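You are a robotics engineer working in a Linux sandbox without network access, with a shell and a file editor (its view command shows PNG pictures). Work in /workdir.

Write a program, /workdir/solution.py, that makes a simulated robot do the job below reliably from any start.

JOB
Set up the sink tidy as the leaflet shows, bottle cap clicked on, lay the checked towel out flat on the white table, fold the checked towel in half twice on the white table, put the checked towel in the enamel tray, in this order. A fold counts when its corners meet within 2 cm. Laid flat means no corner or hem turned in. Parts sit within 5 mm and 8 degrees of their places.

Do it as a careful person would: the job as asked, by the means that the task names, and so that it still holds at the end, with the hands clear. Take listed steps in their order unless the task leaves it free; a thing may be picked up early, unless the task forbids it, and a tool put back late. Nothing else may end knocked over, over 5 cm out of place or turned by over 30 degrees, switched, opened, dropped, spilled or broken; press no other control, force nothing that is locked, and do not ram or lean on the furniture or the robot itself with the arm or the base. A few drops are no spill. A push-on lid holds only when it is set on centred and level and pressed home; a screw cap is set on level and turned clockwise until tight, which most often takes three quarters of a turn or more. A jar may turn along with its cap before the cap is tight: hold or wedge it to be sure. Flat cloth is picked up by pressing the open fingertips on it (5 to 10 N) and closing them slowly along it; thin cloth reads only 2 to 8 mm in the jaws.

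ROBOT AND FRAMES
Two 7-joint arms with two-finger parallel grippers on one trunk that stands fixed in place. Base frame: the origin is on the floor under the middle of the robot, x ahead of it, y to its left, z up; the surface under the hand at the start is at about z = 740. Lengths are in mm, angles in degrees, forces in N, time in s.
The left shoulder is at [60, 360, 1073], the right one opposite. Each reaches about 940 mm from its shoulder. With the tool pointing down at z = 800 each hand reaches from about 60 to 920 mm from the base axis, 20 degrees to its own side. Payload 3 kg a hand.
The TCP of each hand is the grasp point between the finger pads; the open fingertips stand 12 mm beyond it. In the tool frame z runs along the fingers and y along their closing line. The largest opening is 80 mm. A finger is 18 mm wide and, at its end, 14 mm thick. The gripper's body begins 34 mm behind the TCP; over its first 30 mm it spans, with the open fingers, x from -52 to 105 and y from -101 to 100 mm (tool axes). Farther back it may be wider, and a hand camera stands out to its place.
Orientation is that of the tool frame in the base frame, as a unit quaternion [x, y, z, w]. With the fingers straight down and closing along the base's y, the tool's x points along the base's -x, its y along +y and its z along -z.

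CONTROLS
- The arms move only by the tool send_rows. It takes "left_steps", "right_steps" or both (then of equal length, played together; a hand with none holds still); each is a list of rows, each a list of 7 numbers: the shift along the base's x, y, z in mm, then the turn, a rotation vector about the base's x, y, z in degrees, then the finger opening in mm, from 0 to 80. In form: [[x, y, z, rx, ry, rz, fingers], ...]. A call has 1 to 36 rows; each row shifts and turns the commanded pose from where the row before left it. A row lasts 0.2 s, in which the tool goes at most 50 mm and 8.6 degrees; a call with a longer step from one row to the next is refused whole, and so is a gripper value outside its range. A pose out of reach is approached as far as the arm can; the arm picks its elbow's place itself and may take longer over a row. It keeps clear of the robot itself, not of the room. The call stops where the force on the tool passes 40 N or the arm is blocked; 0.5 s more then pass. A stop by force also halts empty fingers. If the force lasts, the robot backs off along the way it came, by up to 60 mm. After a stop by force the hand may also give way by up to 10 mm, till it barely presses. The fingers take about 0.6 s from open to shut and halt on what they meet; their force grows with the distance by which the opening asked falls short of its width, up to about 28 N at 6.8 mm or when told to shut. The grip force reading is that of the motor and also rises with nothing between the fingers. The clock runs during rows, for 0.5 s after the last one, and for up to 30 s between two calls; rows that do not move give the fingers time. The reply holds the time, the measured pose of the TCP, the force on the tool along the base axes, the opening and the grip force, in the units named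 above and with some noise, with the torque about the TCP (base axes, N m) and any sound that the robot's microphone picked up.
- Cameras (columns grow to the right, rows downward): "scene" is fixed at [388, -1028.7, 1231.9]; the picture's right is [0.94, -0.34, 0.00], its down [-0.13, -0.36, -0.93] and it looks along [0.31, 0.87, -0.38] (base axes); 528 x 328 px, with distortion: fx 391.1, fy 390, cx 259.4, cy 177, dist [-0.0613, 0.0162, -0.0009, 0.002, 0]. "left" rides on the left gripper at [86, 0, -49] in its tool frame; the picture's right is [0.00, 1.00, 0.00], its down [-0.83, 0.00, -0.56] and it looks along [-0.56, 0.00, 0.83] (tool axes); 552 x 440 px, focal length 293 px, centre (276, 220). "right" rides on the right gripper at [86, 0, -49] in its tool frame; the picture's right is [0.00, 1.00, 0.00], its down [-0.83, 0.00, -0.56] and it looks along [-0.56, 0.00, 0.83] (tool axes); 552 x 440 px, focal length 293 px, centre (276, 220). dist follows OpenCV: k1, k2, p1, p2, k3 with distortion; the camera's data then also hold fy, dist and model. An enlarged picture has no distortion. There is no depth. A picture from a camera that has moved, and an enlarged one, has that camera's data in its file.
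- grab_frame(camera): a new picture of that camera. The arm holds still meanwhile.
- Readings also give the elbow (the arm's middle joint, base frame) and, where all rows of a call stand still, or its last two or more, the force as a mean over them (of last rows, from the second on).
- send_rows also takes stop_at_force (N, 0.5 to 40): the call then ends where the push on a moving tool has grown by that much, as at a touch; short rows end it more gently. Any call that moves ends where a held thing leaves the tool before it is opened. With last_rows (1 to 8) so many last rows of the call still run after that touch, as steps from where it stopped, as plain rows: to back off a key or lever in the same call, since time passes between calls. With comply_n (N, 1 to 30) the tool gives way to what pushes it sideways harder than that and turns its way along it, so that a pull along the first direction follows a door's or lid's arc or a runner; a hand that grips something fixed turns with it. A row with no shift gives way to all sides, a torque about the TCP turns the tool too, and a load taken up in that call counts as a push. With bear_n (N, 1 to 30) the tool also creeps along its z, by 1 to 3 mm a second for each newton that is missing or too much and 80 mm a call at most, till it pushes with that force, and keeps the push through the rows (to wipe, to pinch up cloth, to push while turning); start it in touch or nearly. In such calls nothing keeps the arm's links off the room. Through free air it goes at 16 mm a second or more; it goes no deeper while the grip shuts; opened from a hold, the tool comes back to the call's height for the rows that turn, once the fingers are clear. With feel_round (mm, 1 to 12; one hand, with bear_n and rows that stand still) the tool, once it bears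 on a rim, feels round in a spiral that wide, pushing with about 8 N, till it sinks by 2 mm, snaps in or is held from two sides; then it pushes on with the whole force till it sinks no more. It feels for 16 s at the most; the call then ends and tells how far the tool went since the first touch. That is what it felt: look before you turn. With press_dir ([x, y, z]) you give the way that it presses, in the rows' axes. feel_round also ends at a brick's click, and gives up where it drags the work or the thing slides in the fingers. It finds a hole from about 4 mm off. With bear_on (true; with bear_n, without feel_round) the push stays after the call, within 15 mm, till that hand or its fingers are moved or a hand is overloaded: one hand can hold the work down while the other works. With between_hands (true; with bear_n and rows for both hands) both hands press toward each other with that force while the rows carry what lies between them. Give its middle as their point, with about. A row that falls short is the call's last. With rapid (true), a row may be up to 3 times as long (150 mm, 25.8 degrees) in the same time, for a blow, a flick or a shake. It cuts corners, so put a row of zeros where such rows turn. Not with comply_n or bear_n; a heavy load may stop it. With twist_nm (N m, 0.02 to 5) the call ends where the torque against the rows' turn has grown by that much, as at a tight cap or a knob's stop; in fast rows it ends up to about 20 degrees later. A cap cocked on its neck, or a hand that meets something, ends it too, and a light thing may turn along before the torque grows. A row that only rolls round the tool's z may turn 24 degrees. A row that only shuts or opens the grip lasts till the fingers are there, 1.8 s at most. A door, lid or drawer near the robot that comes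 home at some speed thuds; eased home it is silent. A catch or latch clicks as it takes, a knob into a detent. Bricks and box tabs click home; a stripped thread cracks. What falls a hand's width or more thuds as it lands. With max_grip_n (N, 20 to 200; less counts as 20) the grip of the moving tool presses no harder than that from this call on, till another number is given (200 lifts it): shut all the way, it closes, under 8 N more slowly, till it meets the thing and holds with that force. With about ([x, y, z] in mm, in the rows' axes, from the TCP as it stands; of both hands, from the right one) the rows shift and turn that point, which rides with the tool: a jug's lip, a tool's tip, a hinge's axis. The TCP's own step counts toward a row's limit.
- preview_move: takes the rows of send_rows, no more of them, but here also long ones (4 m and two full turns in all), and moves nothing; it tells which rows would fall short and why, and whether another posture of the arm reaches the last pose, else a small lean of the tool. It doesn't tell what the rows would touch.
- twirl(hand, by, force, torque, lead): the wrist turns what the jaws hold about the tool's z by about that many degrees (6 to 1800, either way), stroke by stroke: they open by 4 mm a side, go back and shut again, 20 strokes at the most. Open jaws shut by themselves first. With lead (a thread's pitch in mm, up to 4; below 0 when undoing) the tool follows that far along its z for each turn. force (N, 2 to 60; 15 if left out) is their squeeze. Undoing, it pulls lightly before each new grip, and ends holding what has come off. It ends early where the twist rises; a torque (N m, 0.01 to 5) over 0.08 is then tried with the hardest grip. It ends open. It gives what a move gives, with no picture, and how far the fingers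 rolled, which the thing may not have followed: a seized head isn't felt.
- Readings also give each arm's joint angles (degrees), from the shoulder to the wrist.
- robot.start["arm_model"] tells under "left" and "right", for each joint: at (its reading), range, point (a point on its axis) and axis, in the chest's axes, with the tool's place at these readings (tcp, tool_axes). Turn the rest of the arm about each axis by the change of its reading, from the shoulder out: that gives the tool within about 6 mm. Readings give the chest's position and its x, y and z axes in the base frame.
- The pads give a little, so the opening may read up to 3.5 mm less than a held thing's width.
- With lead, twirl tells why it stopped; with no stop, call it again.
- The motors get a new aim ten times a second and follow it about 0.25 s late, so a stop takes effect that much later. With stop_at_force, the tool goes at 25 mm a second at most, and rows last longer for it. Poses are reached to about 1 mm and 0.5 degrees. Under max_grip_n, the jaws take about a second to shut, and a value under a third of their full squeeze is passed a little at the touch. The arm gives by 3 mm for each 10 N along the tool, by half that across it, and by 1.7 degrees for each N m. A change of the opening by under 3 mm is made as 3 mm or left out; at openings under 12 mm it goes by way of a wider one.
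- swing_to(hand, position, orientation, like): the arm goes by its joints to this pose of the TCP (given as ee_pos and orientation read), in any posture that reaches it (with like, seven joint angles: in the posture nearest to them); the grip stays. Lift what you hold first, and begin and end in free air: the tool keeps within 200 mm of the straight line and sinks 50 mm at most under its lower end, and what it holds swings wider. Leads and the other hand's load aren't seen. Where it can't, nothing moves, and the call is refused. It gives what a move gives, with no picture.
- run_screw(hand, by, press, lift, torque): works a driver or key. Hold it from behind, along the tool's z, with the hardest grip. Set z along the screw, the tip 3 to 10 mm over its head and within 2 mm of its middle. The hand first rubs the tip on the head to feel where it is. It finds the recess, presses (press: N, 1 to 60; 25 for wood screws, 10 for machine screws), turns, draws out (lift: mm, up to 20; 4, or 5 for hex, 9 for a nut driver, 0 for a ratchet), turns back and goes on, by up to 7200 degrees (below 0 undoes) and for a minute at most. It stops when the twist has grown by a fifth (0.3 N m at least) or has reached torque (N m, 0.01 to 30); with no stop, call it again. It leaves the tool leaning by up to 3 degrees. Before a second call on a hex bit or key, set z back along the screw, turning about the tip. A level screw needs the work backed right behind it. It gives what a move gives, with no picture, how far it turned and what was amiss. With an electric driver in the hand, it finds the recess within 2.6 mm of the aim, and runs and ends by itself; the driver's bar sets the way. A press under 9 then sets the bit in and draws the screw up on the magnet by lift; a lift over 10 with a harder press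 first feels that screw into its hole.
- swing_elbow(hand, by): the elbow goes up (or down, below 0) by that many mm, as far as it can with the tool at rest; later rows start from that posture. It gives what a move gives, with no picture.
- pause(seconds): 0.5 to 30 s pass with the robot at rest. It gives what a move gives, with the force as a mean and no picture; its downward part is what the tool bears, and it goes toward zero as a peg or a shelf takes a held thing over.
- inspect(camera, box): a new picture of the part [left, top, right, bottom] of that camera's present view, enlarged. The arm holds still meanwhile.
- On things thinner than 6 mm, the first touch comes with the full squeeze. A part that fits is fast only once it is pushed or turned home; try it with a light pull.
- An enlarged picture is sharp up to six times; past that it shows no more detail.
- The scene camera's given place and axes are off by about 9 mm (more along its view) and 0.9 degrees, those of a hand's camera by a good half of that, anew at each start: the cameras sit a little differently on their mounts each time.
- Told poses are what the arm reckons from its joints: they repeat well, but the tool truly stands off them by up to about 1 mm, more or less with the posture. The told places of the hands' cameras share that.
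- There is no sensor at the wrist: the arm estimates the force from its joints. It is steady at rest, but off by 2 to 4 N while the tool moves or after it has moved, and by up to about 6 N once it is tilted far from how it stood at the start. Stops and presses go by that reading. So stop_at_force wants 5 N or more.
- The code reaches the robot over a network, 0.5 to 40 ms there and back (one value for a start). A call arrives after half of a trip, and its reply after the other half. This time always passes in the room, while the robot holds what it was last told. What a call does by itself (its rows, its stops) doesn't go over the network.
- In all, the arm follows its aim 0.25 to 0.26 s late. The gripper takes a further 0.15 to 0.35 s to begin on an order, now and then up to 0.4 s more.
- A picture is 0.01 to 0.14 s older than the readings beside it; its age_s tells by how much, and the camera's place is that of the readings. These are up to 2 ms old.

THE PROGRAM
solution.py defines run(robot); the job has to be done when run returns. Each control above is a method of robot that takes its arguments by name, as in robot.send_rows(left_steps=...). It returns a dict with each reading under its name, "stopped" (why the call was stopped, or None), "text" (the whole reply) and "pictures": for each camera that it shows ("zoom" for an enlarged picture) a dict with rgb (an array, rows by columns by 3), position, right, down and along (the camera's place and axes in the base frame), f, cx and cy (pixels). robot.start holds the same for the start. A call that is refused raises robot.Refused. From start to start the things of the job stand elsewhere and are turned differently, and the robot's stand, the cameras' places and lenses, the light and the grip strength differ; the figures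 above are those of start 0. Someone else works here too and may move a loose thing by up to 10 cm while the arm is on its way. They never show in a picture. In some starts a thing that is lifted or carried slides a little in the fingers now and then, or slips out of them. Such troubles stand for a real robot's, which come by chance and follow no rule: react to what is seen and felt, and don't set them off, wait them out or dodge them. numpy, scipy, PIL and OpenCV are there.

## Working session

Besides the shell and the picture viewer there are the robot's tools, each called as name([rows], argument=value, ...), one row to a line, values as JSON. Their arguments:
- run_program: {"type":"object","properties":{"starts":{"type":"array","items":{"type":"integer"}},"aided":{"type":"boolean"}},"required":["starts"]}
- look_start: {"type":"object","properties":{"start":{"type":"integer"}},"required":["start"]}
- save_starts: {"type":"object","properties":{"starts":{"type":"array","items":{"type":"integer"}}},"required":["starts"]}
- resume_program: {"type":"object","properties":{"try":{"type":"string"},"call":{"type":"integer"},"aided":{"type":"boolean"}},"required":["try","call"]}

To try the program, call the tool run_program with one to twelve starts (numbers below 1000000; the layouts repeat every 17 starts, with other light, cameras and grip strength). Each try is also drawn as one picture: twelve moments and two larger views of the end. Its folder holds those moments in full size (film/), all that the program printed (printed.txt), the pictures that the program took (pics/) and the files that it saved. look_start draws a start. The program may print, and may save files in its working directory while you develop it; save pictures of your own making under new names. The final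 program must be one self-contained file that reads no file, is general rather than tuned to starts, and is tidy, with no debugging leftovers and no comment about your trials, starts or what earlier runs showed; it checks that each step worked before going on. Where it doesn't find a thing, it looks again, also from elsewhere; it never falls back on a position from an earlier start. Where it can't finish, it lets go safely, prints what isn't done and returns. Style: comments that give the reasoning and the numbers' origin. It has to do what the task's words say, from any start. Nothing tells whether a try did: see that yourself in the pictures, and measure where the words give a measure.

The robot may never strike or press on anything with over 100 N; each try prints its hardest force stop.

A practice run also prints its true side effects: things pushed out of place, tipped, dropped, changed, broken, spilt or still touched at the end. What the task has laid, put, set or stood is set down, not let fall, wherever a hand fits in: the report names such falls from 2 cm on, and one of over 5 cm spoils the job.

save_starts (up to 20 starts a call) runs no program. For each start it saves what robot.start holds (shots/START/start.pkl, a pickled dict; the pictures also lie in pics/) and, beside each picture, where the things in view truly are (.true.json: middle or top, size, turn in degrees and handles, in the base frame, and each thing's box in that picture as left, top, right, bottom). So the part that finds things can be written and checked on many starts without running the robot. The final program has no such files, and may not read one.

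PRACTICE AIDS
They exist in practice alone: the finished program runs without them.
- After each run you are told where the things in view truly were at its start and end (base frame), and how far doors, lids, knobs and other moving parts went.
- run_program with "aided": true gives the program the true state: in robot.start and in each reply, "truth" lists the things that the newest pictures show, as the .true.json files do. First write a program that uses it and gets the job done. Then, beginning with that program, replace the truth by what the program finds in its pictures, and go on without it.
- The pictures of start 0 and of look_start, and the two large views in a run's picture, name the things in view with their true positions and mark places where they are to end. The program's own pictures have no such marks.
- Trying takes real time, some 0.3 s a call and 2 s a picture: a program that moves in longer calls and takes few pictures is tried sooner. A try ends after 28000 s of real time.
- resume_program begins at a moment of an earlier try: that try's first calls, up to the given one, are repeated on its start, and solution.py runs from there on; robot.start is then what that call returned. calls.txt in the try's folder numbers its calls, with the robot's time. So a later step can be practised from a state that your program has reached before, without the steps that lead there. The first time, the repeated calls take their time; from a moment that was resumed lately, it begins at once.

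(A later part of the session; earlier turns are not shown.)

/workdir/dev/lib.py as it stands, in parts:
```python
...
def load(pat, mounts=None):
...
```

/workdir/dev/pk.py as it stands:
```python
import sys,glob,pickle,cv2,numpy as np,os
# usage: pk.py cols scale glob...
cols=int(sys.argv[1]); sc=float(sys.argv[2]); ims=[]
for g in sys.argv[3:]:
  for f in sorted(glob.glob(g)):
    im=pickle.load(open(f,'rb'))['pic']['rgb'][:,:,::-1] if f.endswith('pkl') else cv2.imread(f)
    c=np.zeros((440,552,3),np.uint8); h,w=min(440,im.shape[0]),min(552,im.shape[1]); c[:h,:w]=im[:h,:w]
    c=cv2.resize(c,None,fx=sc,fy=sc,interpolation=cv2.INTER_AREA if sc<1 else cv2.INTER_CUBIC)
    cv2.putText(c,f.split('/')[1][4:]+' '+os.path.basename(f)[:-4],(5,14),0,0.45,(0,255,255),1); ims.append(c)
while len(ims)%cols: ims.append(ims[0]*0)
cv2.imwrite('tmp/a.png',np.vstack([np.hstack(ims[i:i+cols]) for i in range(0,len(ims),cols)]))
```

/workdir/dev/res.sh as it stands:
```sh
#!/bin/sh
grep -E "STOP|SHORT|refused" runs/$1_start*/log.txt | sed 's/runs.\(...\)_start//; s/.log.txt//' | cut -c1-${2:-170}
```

run_program(starts=[1,4,7,12,13,15,0,3], aided=true)

```text
start 1: the program ran to its end; ended at 311 s after 164 calls; force stops 6, the hardest at 48 N; side effects: none; picture: runs/022_start1/film.png
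truly, at the start (base frame, mm): sink tidy middle [646.0, -353.0, 756.0], turned 104.0 degrees; dish sponge middle [804.0, -208.0, 769.0], turned 76.0 degrees; brush cup middle [484.0, -126.0, 773.0], turned 142.0 degrees; pot brush middle [471.0, -431.0, 790.0], turned -110.0 degrees; soap bottle middle [797.0, -317.0, 797.0], turned 29.0 degrees; bottle cap middle [691.0, -201.0, 753.0], turned 121.0 degrees; checked towel middle [659.0, 128.0, 753.0], its own corners [[506.0, 11.0, 741.0], [832.0, 25.0, 741.0], [812.0, 240.0, 743.0], [484.0, 232.0, 741.0]], 39% lying open; white table top [775.0, 70.0, 740.0], turned 90.0 degrees; towel tray top [650.0, 488.0, 744.0], turned -78.0 degrees; enamel tray middle [650.0, 488.0, 754.0], turned -78.0 degrees
truly, at the end (base frame, mm): sink tidy middle [646.0, -353.0, 756.0], turned 104.0 degrees; dish sponge middle [804.0, -208.0, 769.0], turned 76.0 degrees; brush cup middle [426.0, -130.0, 773.0], turned 143.0 degrees; pot brush middle [471.0, -431.0, 790.0], turned -110.0 degrees; soap bottle middle [797.0, -317.0, 797.0], turned 29.0 degrees; bottle cap middle [691.0, -201.0, 753.0], turned 121.0 degrees; checked towel middle [638.0, 127.0, 762.0], its own corners [[641.0, 131.0, 741.0], [657.0, 106.0, 741.0], [736.0, 163.0, 745.0], [640.0, 174.0, 741.0]], 15% lying open; white table top [775.0, 70.0, 740.0], turned 90.0 degrees; towel tray top [651.0, 687.0, 744.0], turned -78.0 degrees; enamel tray middle [651.0, 687.0, 754.0], turned -78.0 degrees
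near 85 3.0 pass A 0.92 z764 a163 n129; drag -1 0.98 z760 a173 n133; drag 1 0.98 z758 a165 n127; 
hang [ 7.  2. -4.] [-1.  4. -3.] FOLD1 push [2. 1.] [ 8. 20.] 0.2 z780 a29 n30
hang [ 0. 69. 38. 16.] laid 68 FOLD2 wipe 100 [[-29, -7], [-19, -34], [70, 5], [-22, 36]] 0.15 z806 a23 n25

start 4: the program ran to its end; ended at 244 s after 136 calls; force stops 4, the hardest at 49 N; side effects: none; picture: runs/022_start4/film.png
truly, at the start (base frame, mm): sink tidy middle [568.0, -382.0, 756.0], turned -89.0 degrees; dish sponge middle [447.0, -419.0, 769.0], turned 113.0 degrees; brush cup middle [608.0, -208.0, 773.0], turned 59.0 degrees; pot brush middle [591.0, -505.0, 790.0], turned 111.0 degrees; soap bottle middle [777.0, -445.0, 797.0], turned -57.0 degrees; bottle cap middle [786.0, -341.0, 753.0], turned 35.0 degrees; checked towel middle [617.0, 6.0, 753.0], its own corners [[466.0, -114.0, 741.0], [791.0, -97.0, 741.0], [768.0, 119.0, 743.0], [440.0, 108.0, 741.0]], 40% lying open; white table top [775.0, 20.0, 740.0], turned 90.0 degrees; towel tray top [621.0, 330.0, 744.0], turned -92.0 degrees; enamel tray middle [621.0, 330.0, 754.0], turned -92.0 degrees
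truly, at the end (base frame, mm): sink tidy middle [568.0, -382.0, 756.0], turned -89.0 degrees; dish sponge middle [447.0, -419.0, 769.0], turned 113.0 degrees; brush cup middle [608.0, -208.0, 773.0], turned 59.0 degrees; pot brush middle [591.0, -505.0, 790.0], turned 111.0 degrees; soap bottle middle [777.0, -445.0, 797.0], turned -57.0 degrees; bottle cap middle [786.0, -341.0, 753.0], turned 35.0 degrees; checked towel middle [621.0, 42.0, 755.0], its own corners [[529.0, 100.0, 741.0], [654.0, -15.0, 741.0], [705.0, 2.0, 741.0], [572.0, 89.0, 742.0]], 17% lying open; white table top [775.0, 20.0, 740.0], turned 90.0 degrees; towel tray top [621.0, 580.0, 744.0], turned -92.0 degrees; enamel tray middle [621.0, 580.0, 754.0], turned -92.0 degrees
pass B 0.93 z766 a165 n139; drag 1 0.98 z748 a169 n136; 
hang [ 31.  23. -28.] [ 21.   1. -27.] FOLD1 open [35. 19.] [19.  7.] 0.22 z775 a33 n32
hang [0. 0. 0. 3.] laid 149 FOLD2 open 201 [[-88, 53], [41, -58], [91, -39], [-45, 43]] 0.17 z794 a26 n25

start 7: the program ran to its end; ended at 272 s after 150 calls; force stops 6, the hardest at 50 N; side effects: none; picture: runs/022_start7/film.png
truly, at the start (base frame, mm): sink tidy middle [502.0, -379.0, 756.0], turned -31.0 degrees; dish sponge middle [674.0, -426.0, 769.0], turned 11.0 degrees; brush cup middle [532.0, -203.0, 773.0], turned -119.0 degrees; pot brush middle [433.0, -514.0, 790.0], turned 130.0 degrees; soap bottle middle [699.0, -209.0, 797.0], turned -104.0 degrees; bottle cap middle [743.0, -335.0, 753.0], turned -171.0 degrees; checked towel middle [579.0, 33.0, 753.0], its own corners [[400.0, -35.0, 741.0], [715.0, -116.0, 741.0], [758.0, 95.0, 746.0], [443.0, 183.0, 741.0]], 39% lying open; white table top [725.0, 20.0, 740.0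], turned 90.0 degrees; towel tray top [568.0, 336.0, 744.0], turned -77.0 degrees; enamel tray middle [568.0, 336.0, 754.0], turned -77.0 degrees
truly, at the end (base frame, mm): sink tidy middle [502.0, -379.0, 756.0], turned -31.0 degrees; dish sponge middle [674.0, -426.0, 769.0], turned 11.0 degrees; brush cup middle [532.0, -203.0, 773.0], turned -119.0 degrees; pot brush middle [433.0, -514.0, 790.0], turned 130.0 degrees; soap bottle middle [700.0, -209.0, 797.0], turned -103.0 degrees; bottle cap middle [743.0, -335.0, 753.0], turned -171.0 degrees; checked towel middle [632.0, 27.0, 761.0], its own corners [[608.0, -17.0, 754.0], [649.0, -34.0, 741.0], [644.0, -7.0, 744.0], [582.0, 32.0, 741.0]], 12% lying open; white table top [725.0, 20.0, 740.0], turned 90.0 degrees; enamel tray middle [569.0, 613.0, 754.0], turned -77.0 degrees
pass C 0.85 z762 a148 n121; drag -1 0.93 z761 a162 n129; drag 1 0.98 z757 a172 n135; 
hang [17. 13. -3.] [-10.  14. -29.] FOLD1 push [-12.  28.] [-16.  33.] 0.21 z774 a33 n28
hang [22. 45. 39.  0.] laid 67 FOLD2 push 94 [[-15, -7], [21, -33], [23, -6], [-29, 46]] 0.12 z806 a17 n19

start 12: the program ran to its end; ended at 137 s after 76 calls; force stops 0; side effects: none; picture: runs/022_start12/film.png
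truly, at the start (base frame, mm): sink tidy middle [569.0, -488.0, 756.0], turned 111.0 degrees; dish sponge middle [574.0, -193.0, 769.0], turned 39.0 degrees; brush cup middle [502.0, -340.0, 773.0], turned 87.0 degrees; pot brush middle [410.0, -201.0, 790.0], turned -48.0 degrees; soap bottle middle [622.0, -300.0, 797.0], turned -16.0 degrees; bottle cap middle [409.0, -362.0, 753.0], turned 29.0 degrees; checked towel middle [635.0, 89.0, 753.0], its own corners [[447.0, 47.0, 741.0], [748.0, -78.0, 741.0], [820.0, 126.0, 743.0], [520.0, 257.0, 741.0]], 40% lying open; white table top [725.0, 20.0, 740.0], turned 90.0 degrees; towel tray top [602.0, 428.0, 744.0], turned -72.0 degrees; enamel tray middle [602.0, 428.0, 754.0], turned -72.0 degrees
truly, at the end (base frame, mm): sink tidy middle [569.0, -488.0, 756.0], turned 111.0 degrees; dish sponge middle [574.0, -193.0, 769.0], turned 39.0 degrees; brush cup middle [502.0, -340.0, 773.0], turned 87.0 degrees; pot brush middle [410.0, -201.0, 790.0], turned -48.0 degrees; soap bottle middle [622.0, -300.0, 797.0], turned -16.0 degrees; bottle cap middle [409.0, -362.0, 753.0], turned 29.0 degrees; checked towel middle [643.0, 184.0, 742.0], its own corners [[465.0, -76.0, 741.0], [792.0, -65.0, 741.0], [768.0, 440.0, 744.0], [485.0, 436.0, 741.0]], 87% lying open; white table top [725.0, 20.0, 740.0], turned 90.0 degrees; towel tray top [602.0, 633.0, 744.0], turned -72.0 degrees; enamel tray middle [602.0, 633.0, 754.0], turned -72.0 degrees
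pass D 0.81 z765 a142 n117; drag 1 0.87 z759 a152 n128;

start 13: the program ran to its end; ended at 292 s after 142 calls; force stops 0; side effects: none; picture: runs/022_start13/film.png
truly, at the start (base frame, mm): sink tidy middle [422.0, -391.0, 756.0], turned -86.0 degrees; dish sponge middle [534.0, -273.0, 769.0], turned -12.0 degrees; brush cup middle [565.0, -406.0, 773.0], turned 86.0 degrees; pot brush middle [330.0, -244.0, 790.0], turned -163.0 degrees; soap bottle middle [418.0, -130.0, 797.0], turned 108.0 degrees; bottle cap middle [294.0, -412.0, 753.0], turned -124.0 degrees; checked towel middle [533.0, 79.0, 753.0], its own corners [[353.0, 10.0, 741.0], [668.0, -71.0, 741.0], [711.0, 141.0, 742.0], [395.0, 227.0, 741.0]], 39% lying open; white table top [625.0, 70.0, 740.0], turned 90.0 degrees; towel tray top [564.0, 404.0, 744.0], turned -69.0 degrees; enamel tray middle [564.0, 404.0, 754.0], turned -69.0 degrees; sink tidy leaflet middle [820.0, -266.0, 873.0], turned -98.0 degrees
truly, at the end (base frame, mm): sink tidy middle [422.0, -391.0, 756.0], turned -86.0 degrees; dish sponge middle [534.0, -273.0, 769.0], turned -12.0 degrees; brush cup middle [565.0, -406.0, 773.0], turned 86.0 degrees; pot brush middle [330.0, -244.0, 790.0], turned -163.0 degrees; soap bottle middle [418.0, -143.0, 797.0], turned 106.0 degrees; bottle cap middle [294.0, -412.0, 753.0], turned -124.0 degrees; checked towel middle [696.0, 107.0, 749.0], its own corners [[607.0, 55.0, 741.0], [631.0, 3.0, 753.0], [579.0, 2.0, 750.0], [600.0, 15.0, 741.0]], 26% lying open; white table top [625.0, 70.0, 740.0], turned 90.0 degrees; towel tray top [565.0, 702.0, 744.0], turned -69.0 degrees; enamel tray middle [565.0, 702.0, 754.0], turned -69.0 degrees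; sink tidy leaflet middle [820.0, -266.0, 873.0], turned -98.0 degrees
pass A 0.97 z756 a174 n139; drag -1 1.0 z747 a179 n139; drag 1 1.0 z745 a180 n139; 
hang [ 22.  27. -25.] [ 13.   3. -31.] FOLD1 push [ 24. -14.] [ 11. -27.] 0.54 z756 a94 n75
hang [ 0. 31. 36. 20.] laid 57 FOLD2 open 61 [[16, 33], [19, -24], [-30, -7], [-5, -2]] 0.26 z784 a45 n32

start 15: the program ran to its end; ended at 287 s after 147 calls; force stops 2, the hardest at 42 N; side effects: none; picture: runs/022_start15/film.png
truly, at the start (base frame, mm): sink tidy middle [461.0, -420.0, 756.0], turned -55.0 degrees; dish sponge middle [648.0, -459.0, 769.0], turned 70.0 degrees; brush cup middle [460.0, -197.0, 773.0], turned -39.0 degrees; pot brush middle [680.0, -266.0, 790.0], turned 75.0 degrees; soap bottle middle [771.0, -427.0, 797.0], turned -33.0 degrees; bottle cap middle [616.0, -207.0, 753.0], turned 78.0 degrees; checked towel middle [589.0, 123.0, 753.0], its own corners [[475.0, -31.0, 741.0], [784.0, 72.0, 741.0], [708.0, 272.0, 743.0], [391.0, 177.0, 741.0]], 39% lying open; white table top [725.0, 70.0, 740.0], turned 90.0 degrees; towel tray top [685.0, 453.0, 744.0], turned -88.0 degrees; enamel tray middle [685.0, 453.0, 754.0], turned -88.0 degrees
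truly, at the end (base frame, mm): sink tidy middle [461.0, -420.0, 756.0], turned -55.0 degrees; dish sponge middle [648.0, -459.0, 769.0], turned 70.0 degrees; brush cup middle [460.0, -197.0, 773.0], turned -39.0 degrees; pot brush middle [680.0, -266.0, 790.0], turned 75.0 degrees; soap bottle middle [771.0, -427.0, 797.0], turned -33.0 degrees; bottle cap middle [616.0, -207.0, 753.0], turned 78.0 degrees; checked towel middle [632.0, 7.0, 764.0], its own corners [[654.0, -4.0, 741.0], [659.0, 5.0, 750.0], [707.0, 9.0, 741.0], [651.0, 87.0, 745.0]], 14% lying open; white table top [725.0, 70.0, 740.0], turned 90.0 degrees; towel tray top [685.0, 592.0, 744.0], turned -88.0 degrees; enamel tray middle [685.0, 592.0, 754.0], turned -88.0 degrees; sink tidy leaflet middle [963.0, -159.0, 873.0], turned -86.0 degrees
near 55 2.7 pass B 0.96 z761 a171 n138; drag 1 1.0 z753 a176 n139; 
hang [ 23.   5. -15.] [ 10.   4. -30.] FOLD1 open [30. 63.] [1. 8.] 0.25 z778 a41 n28
hang [ 0. 30. 31. 36.] laid 63 FOLD2 push 96 [[-15, -28], [-9, -19], [39, -17], [-15, 63]] 0.14 z815 a23 n23

start 0: the program ran to its end; ended at 350 s after 180 calls; force stops 0; side effects: none; picture: runs/022_start0/film.png
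truly, at the start (base frame, mm): sink tidy middle [501.0, -283.0, 756.0], turned 154.0 degrees; dish sponge middle [700.0, -323.0, 769.0], turned -46.0 degrees; brush cup middle [405.0, -141.0, 773.0], turned -103.0 degrees; pot brush middle [437.0, -440.0, 790.0], turned 97.0 degrees; soap bottle middle [525.0, -425.0, 797.0], turned -146.0 degrees; bottle cap middle [484.0, -151.0, 753.0], turned 22.0 degrees; checked towel middle [543.0, 118.0, 753.0], its own corners [[408.0, -19.0, 741.0], [729.0, 38.0, 741.0], [683.0, 244.0, 741.0], [356.0, 197.0, 741.0]], 39% lying open; white table top [675.0, 70.0, 740.0], turned 90.0 degrees; towel tray top [580.0, 492.0, 744.0], turned -73.0 degrees; sink tidy leaflet middle [865.0, -258.0, 873.0], turned -86.0 degrees; enamel tray middle [580.0, 492.0, 754.0], turned -73.0 degrees
truly, at the end (base frame, mm): sink tidy middle [501.0, -283.0, 756.0], turned 154.0 degrees; dish sponge middle [700.0, -323.0, 769.0], turned -46.0 degrees; brush cup middle [405.0, -141.0, 773.0], turned -103.0 degrees; pot brush middle [437.0, -440.0, 790.0], turned 97.0 degrees; soap bottle middle [525.0, -425.0, 797.0], turned -146.0 degrees; bottle cap middle [484.0, -151.0, 753.0], turned 22.0 degrees; checked towel middle [579.0, 498.0, 751.0], its own corners [[495.0, 377.0, 745.0], [514.0, 398.0, 752.0], [487.0, 383.0, 748.0], [497.0, 352.0, 745.0]], 28% lying open; white table top [675.0, 70.0, 740.0], turned 90.0 degrees; towel tray top [580.0, 492.0, 744.0], turned -73.0 degrees; enamel tray middle [580.0, 492.0, 754.0], turned -73.0 degrees
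pass C 0.88 z763 a155 n134; drag -1 1.0 z756 a179 n139; drag 1 1.0 z748 a178 n139; 
hang [-10.  37.  -3.] [-10.  11. -36.] FOLD1 push [-9.  7.] [ -9. -29.] 0.52 z757 a91 n76
hang [14.  0.  8.  8.] laid 42 FOLD2 wipe 43 [[-4, 21], [23, -11], [-7, -5], [-12, -5]] 0.27 z768 a46 n40
regrip 40 3.8 42 LOADED 50 [[-3, 0], [21, 15], [-9, 9], [-9, -24]] 0.28 z784 a48 n45

start 3: the program ran to its end; ended at 275 s after 148 calls; force stops 4, the hardest at 43 N; side effects: none; picture: runs/022_start3/film.png
truly, at the start (base frame, mm): sink tidy middle [547.0, -189.0, 756.0], turned -180.0 degrees; dish sponge middle [768.0, -227.0, 769.0], turned 130.0 degrees; brush cup middle [463.0, -427.0, 773.0], turned 123.0 degrees; pot brush middle [809.0, -451.0, 790.0], turned 165.0 degrees; soap bottle middle [595.0, -325.0, 797.0], turned 81.0 degrees; bottle cap middle [475.0, -540.0, 753.0], turned -65.0 degrees; checked towel middle [700.0, 41.0, 753.0], its own corners [[542.0, -70.0, 741.0], [868.0, -70.0, 741.0], [861.0, 141.0, 743.0], [530.0, 152.0, 741.0]], 39% lying open; white table top [775.0, 20.0, 740.0], turned 90.0 degrees; towel tray top [685.0, 376.0, 744.0], turned -90.0 degrees; enamel tray middle [685.0, 376.0, 754.0], turned -90.0 degrees
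truly, at the end (base frame, mm): sink tidy middle [547.0, -189.0, 756.0], turned -180.0 degrees; dish sponge middle [768.0, -227.0, 769.0], turned 130.0 degrees; brush cup middle [463.0, -427.0, 773.0], turned 123.0 degrees; pot brush middle [809.0, -451.0, 790.0], turned 165.0 degrees; soap bottle middle [595.0, -325.0, 797.0], turned 81.0 degrees; bottle cap middle [475.0, -540.0, 753.0], turned -65.0 degrees; checked towel middle [656.0, 31.0, 756.0], its own corners [[527.0, 58.0, 741.0], [712.0, -4.0, 741.0], [705.0, 124.0, 741.0], [609.0, 48.0, 741.0]], 19% lying open; white table top [775.0, 20.0, 740.0], turned 90.0 degrees; towel tray top [685.0, 619.0, 744.0], turned -90.0 degrees; enamel tray middle [685.0, 619.0, 754.0], turned -90.0 degrees
near 80 2.3 pass D 0.9 z770 a161 n123; drag 1 0.92 z771 a162 n127; 
hang [ 57.  -4. -17.] [-42.   1. -25.] FOLD1 open [54. 34.] [ 2. 34.] 0.25 z788 a38 n34
hang [0. 0. 0. 0.] laid 160 FOLD2 open 195 [[-111, 1], [74, -60], [67, 68], [-29, -9]] 0.19 z790 a30 n32
```

```bash
cd /workdir; dev/res.sh 022 250 | sed 's/the force on the tool passed its limit/LIMIT/; s/(the reading[s]*//' | awk -F: 'c[$1]++<2'; grep -E "towel|stretch|held|cloth" runs/022_start13/log.txt | cut -c1-150 | sed -n '3,20p'; python3 dev/pk.py 4 0.7 'runs/022_start13/*_drag.pkl' 'runs/022_start0/*_drag.pkl' 'runs/022_start1/*_drag.pkl' 'runs/022_start7/*_drag.pkl' 'runs/022_start0/*_fold?.pkl' 'runs/022_start0/*_regrip.pkl' 'runs/022_start0/*_loaded.pkl'
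```

```text
1:   SHORT [832.0, 26.0, 755.0, 0.0, -11.0, 6.0] ['right hand 5 (row 5: the arm is stretched; short by 7.0 mm and 0.0 degrees)']
1:   unwind refused left it found no way there; nothing moved
12:   unwind refused left it found no way there; nothing moved
15:   unwind refused left it found no way there; nothing moved
15:   SHORT [404.0, 3.0, 1030.0, -0.0, 0.0, 0.0] ['left hand 23 (row 23: joint 1 at its end (1 is at the shoulder); short by 8.0 mm and 0.0 degrees)']
3:   unwind refused left it found no way there; nothing moved
3:   unwind refused left it found no way there; nothing moved
4:   unwind refused left it found no way there; nothing moved
4:   unwind refused left it found no way there; nothing moved
7:   unwind refused left it found no way there; nothing moved
7:   unwind refused left it found no way there; nothing moved
   held corner [2.3, 2.6]
   stretch 235 [1.0, 0.3, 2.5, 4.0]
  [116] towel pass [[322, -16, 741], [670, -7, 741], [670, 496, 741], [356, 475, 741]] 756.0 0.97
   cloth 174771 139 True [354. 531.] -3 [[325.0, -15.0], [668.0, -5.0], [669.0, 497.0], [341.0, 474.0]]
  [143] towel drag [[262, -14, 741], [615, -16, 741], [630, 491, 741], [300, 482, 741]] 747.0 1.0
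   cloth 179161 139 True [359. 529.] -3 [[265.0, -12.0], [615.0, -13.0], [628.0, 493.0], [284.0, 479.0]]
  [174] towel drag [[319, -17, 741], [673, -24, 741], [690, 493, 741], [354, 477, 741]] 745.0 1.0
   cloth 180578 139 False [361. 526.] -2 [[322.0, -15.0], [672.0, -21.0], [688.0, 494.0], [339.0, 475.0]]
   held middle1 [2.6, 2.6]
  [206] towel hang1 [[310, 42, 794], [660, 56, 793], [673, 59, 762], [332, 69, 769]] 1032.0 0.07
  [230] towel fold1 [[309, 119, 745], [663, 123, 743], [674, 96, 743], [333, 105, 756]] 756.0 0.54
   cloth 94932 75 False [371. 279.] 1 [[337.0, 93.0], [674.0, 100.0], [677.0, 368.0], [314.0, 359.0]]
   held middle2 [3.4, 9.9]
  [267] towel hang2 [[633, 12, 765], [667, -36, 796], [610, -29, 801], [612, -8, 785]] 966.0 0.1
  [273] towel laid2 [[607, 57, 741], [634, 15, 762], [583, 8, 756], [593, 14, 741]] 788.0 0.22
  [292] towel fold2 [[607, 55, 741], [631, 3, 753], [579, 2, 750], [600, 15, 741]] 784.0 0.26
   cloth 45812 32 False [293. 175.] 17 [[580.0, 1.0], [847.0, 67.0], [810.0, 216.0], [534.0, 144.0]]
```

View /workdir/tmp/a.png

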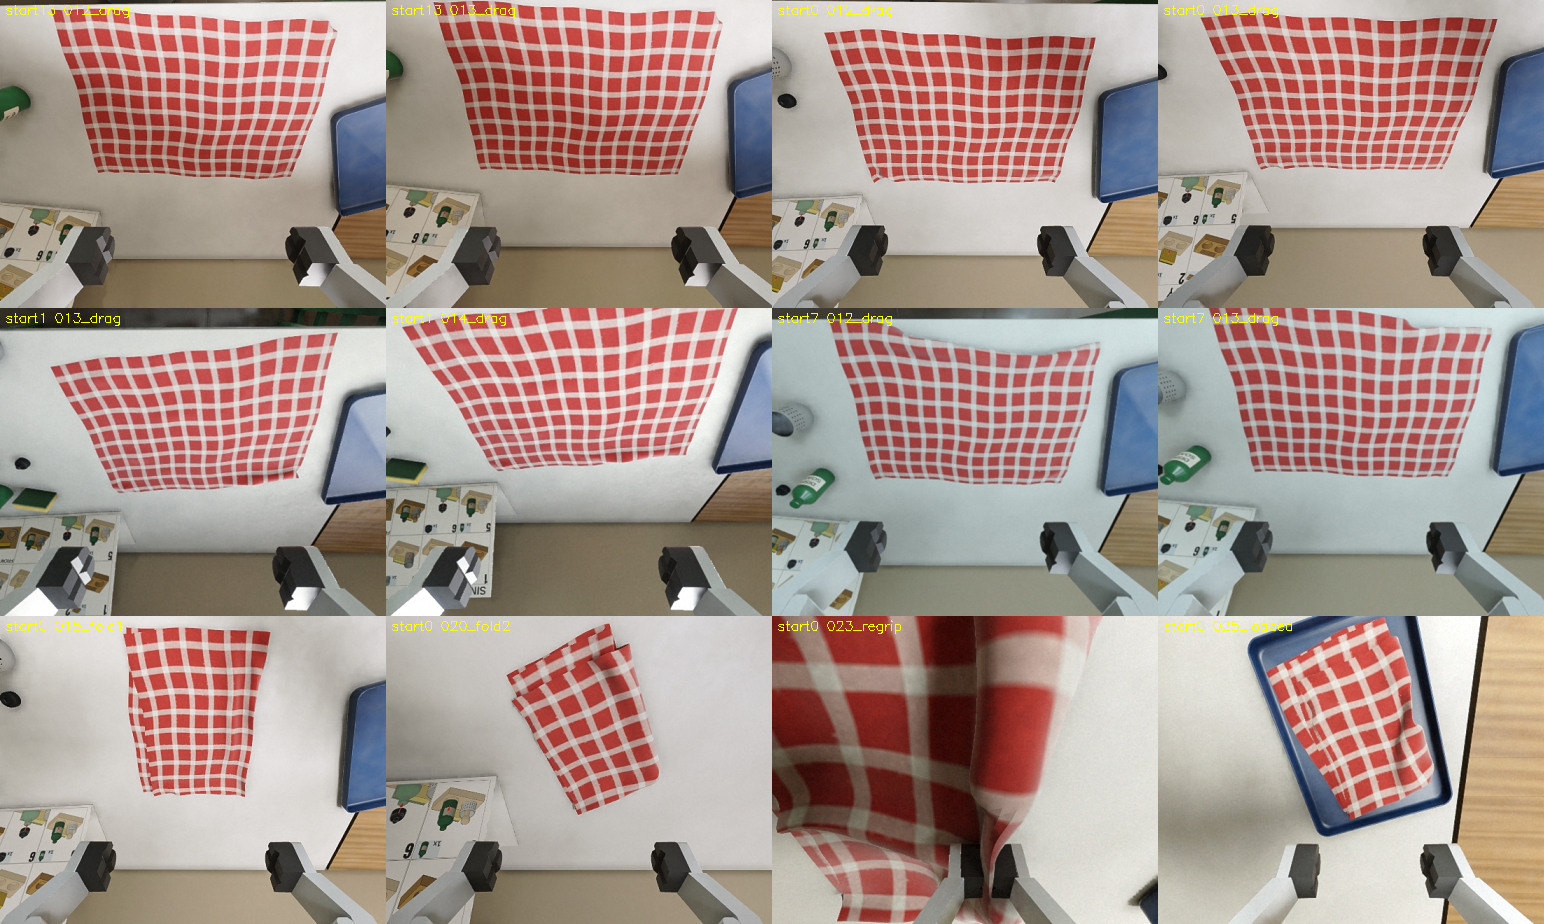

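```bash
cd /workdir; dev/res.sh 022 300 | grep -v refused | sed 's/the force on the tool passed its limit/LIMIT/; s/(the reading[s]*//; s/(1 is at the shoulder)//' | awk -F: 'c[$1]++<3' | cut -c1-210; grep -B3 -m1 STOP runs/022_start4/log.txt | cut -c1-200
```

```text
1:   SHORT [832.0, 26.0, 755.0, 0.0, -11.0, 6.0] ['right hand 5 (row 5: the arm is stretched; short by 7.0 mm and 0.0 degrees)']
1:   SHORT [466.0, 74.0, 1030.0, 0.0, 0.0, 0.0] ['left hand 26 (row 26: joint 1 at its end ; short by 7.0 mm and 0.0 degrees)']
1:   SHORT [467.0, 344.0, 768.0, 0.0, -6.0, 10.0] ['left hand 1 (row 1: joint 1 at its end ; short by 7.0 mm and 0.0 degrees)']
15:   SHORT [404.0, 3.0, 1030.0, -0.0, 0.0, 0.0] ['left hand 23 (row 23: joint 1 at its end ; short by 8.0 mm and 0.0 degrees)']
15:   SHORT [403.0, 273.0, 768.0, 0.0, 0.0, 0.0] ['left hand 1 (row 1: joint 1 at its end ; short by 10.0 mm and 0.0 degrees)']
15:   STOP stopped in row 2 (right hand): LIMIT at 42 N  [[579.0, 115.0, 757.0, -84.0, -13.0, -0.0], [584.0, 38.0, 763.0, 96.0, -16.0, -1.0]]
3:   SHORT [467.0, 36.0, 1030.0, 0.0, 0.0, 0.0] ['left hand 22 (row 22: joint 1 at its end ; short by 12.0 mm and 0.0 degrees)']
3:   SHORT [467.0, 306.0, 768.0, 0.0, 0.0, 0.0] ['left hand 1 (row 1: joint 1 at its end ; short by 7.0 mm and 0.0 degrees)']
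3:   STOP stopped in row 3 (left hand): LIMIT at 43 N  [[640.0, 147.0, 880.0, -109.0, -14.0, 2.0], [632.0, 78.0, 914.0, 71.0, -16.0, 0.0]]
4:   SHORT [458.0, -8.0, 1030.0, 0.0, 0.0, 0.0] ['left hand 19 (row 19: joint 1 at its end ; short by 7.0 mm and 0.0 degrees)']
4:   SHORT [458.0, 262.0, 768.0, 0.0, 0.0, 0.0] ['left hand 1 (row 1: joint 1 at its end ; short by 8.0 mm and 0.0 degrees)']
4:   STOP stopped in row 14 (right hand): LIMIT at 42 N (the readin [[652.0, 153.0, 940.0, -106.0, -15.0, 1.0], [649.0, 74.0, 936.0, 73.0, -15.0, 2.0]]
7:   SHORT [405.0, -3.0, 1030.0, 0.0, 0.0, 0.0] ['left hand 23 (row 23: joint 1 at its end ; short by 12.0 mm and 0.0 degrees)']
7:   SHORT [404.0, 267.0, 768.0, 0.0, 0.0, 0.0] ['left hand 1 (row 1: joint 1 at its end ; short by 10.0 mm and 0.0 degrees)']
7:   STOP stopped in row 15 (right hand): LIMIT at 50 N (the readin [[585.0, 94.0, 939.0, -95.0, -14.0, -0.0], [590.0, 14.0, 940.0, 83.0, -15.0, 1.0]]
   SHORT [458.0, 262.0, 768.0, 0.0, 0.0, 0.0] ['left hand 1 (row 1: joint 1 at its end (1 is at the shoulder); short by 8.0 mm and 0.0 degrees)']
  [191] towel fold1 [[463, 120, 741], [803, 102, 741], [822, 109, 741], [498, 139, 743]] 775.0 0.22
   cloth 33779 32 True [370. 103.] -9 [[458.0, 109.0], [806.0, 44.0], [833.0, 140.0], [479.0, 191.0]]
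   STOP stopped in row 14 (right hand): the force on the tool passed its limit at 42 N (the readin [[652.0, 153.0, 940.0, -106.0, -15.0, 1.0], [649.0, 74.0, 936.0, 73.0, -15.0, 2.0]]
```

```bash
cd /workdir; python3 - <<'E'
import pickle,glob,numpy as np
d=pickle.load(open(glob.glob('shots/*/start.pkl')[0],'rb'))
m=d['arm_model']
for h in ('left','right'):
    a=m[h]; print({k:v for k,v in a.items() if k!='joints'})
    for j in a['joints']: print(j)
    if h=='left': break
for f in sorted(glob.glob('runs/022_start4/*.pkl')):
    s=pickle.load(open(f,'rb'))['state']; print(f[16:-4],np.round(s['left_ee_pos']).astype(int),np.round(s['left_joint angles']).astype(int),np.round(s['right_ee_pos']).astype(int),np.round(s['right_joint angles']).astype(int))
E
grep -n -E "refused|towel|held" runs/022_start4/log.txt | cut -c1-60
```

```text
{'at': [12.48, 4.48, 7.76, 121.33, -0.75, 54.2, 20.67], 'range': [[-164.0, 164.0], [-99.0, 99.0], [-164.0, 164.0], [6.0, 174.0], [-164.0, 164.0], [-33.0, 179.0], [-209.0, 119.0]], 'point': [[60.0, 360.0, 0.0], [60.0, 360.0, 0.0], [84.1, 354.7, 315.0], [161.3, 326.2, 308.7], [498.3, 200.3, 151.1], [498.3, 200.3, 151.1], [580.7, 169.2, 44.2]], 'axis': [[0.0, 0.0, -1.0], [0.2161, 0.9764, 0.0], [-0.0763, 0.0169, -0.9969], [0.3455, 0.9383, -0.0105], [-0.7593, 0.2862, 0.5845], [0.3527, 0.9357, 0.0], [-0.0005, 0.0002, 1.0]], 'slides': [False, False, False, False, False, False, False], 'tcp': [580.8, 169.2, -55.8], 'tool_axes': [[-1.0, -0.0003, -0.0005], [-0.0002, 1.0, -0.0002], [0.0005, -0.0002, -1.0]]}
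3:  [48] towel pleated [[466, -114, 741], [791, -97, 741], [
5:   unwind refused left it found no way there; nothing move
7:   held corner [2.4, 2.4]
9:  [102] towel pass [[450, -87, 741], [778, -80, 741], [810
12:  [138] towel drag [[448, -71, 741], [802, -90, 741], [85
14:   unwind refused left it found no way there; nothing mov
16:   held middle1 [2.4, 2.4]
18:  [163] towel hang1 [[458, 79, 798], [806, 103, 791], [82
20:  [191] towel fold1 [[463, 120, 741], [803, 102, 741], [8
23:   unwind refused left it found no way there; nothing mov
26:   held middle2 [6.3, 2.8]
28:  [223] towel hang2 [[534, 90, 741], [719, 116, 741], [74
30:  [226] towel laid2 [[545, 63, 742], [640, 4, 741], [688,
31:  [244] towel fold2 [[529, 100, 741], [654, -15, 741], [7Traceback (most recent call last):
  File "<stdin>", line 6, in <module>
KeyError: 'joints'
```

```bash
cd /workdir; python3 - <<'E'
import pickle,glob,numpy as np
for f in sorted(glob.glob('runs/022_start4/*.pkl')):
    s=pickle.load(open(f,'rb'))['state']; print(f[16:-4],np.round(s['left_ee_pos']).astype(int),np.round(s['left_joint angles']).astype(int),np.round(s['right_ee_pos']).astype(int),np.round(s['right_joint angles']).astype(int))
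E
grep -n swing runs/022_start4/calls.txt | tr '\n' ';'
```

```text
010_pleated [ 440  620 1020] [ 57 -74 -72 133 -66  91 -32] [ 609    6 1137] [29 28  4 69  5 94 32]
011_pass [ 440  620 1020] [ 57 -73 -72 133 -66  91 -32] [ 556  167 1131] [43 38  5 54  0 91 47]
012_drag [ 440  620 1020] [ 57 -74 -72 133 -66  91 -32] [ 541  167 1119] [45 28  5 72 -5 76 50]
014_fold1 [ 440  620 1020] [ 57 -74 -72 133 -66  91 -32] [ 560  144 1111] [41 33  5 65  0 85 46]
015_lifted [652 156 831] [ 132  -80 -103  106  -73   65  -53] [646  77 828] [ 21  47  17  91  -4  34 -39]
016_lifted [652 156 831] [ 132  -80 -103  106  -73   65  -53] [646  77 828] [ 21  47  17  91  -4  34 -39]
017_hang2 [651 154 839] [ 132  -80 -102  106  -72   65  -54] [647  76 836] [ 21  46  17  91  -4  34 -39]
018_laid2 [655  59 873] [151 -81 -98  88 -64  81 -92] [604   4 868] [ 31  29   3 116  -1  18   1]
019_fold2 [ 440  620 1020] [ 57 -74 -72 133 -66  91 -32] [ 627   64 1008] [34 40  1 68  7 82 34]
18:18 29.2 s swing_to;27:27 45.9 s swing_to;28:28 47.5 s swing_to;56:56 102.2 s swing_to;60:60 117.0 s swing_to;73:73 137.6 s swing_to;97:97 191.4 s swing_to;132:132 244.2 s swing_to;
```

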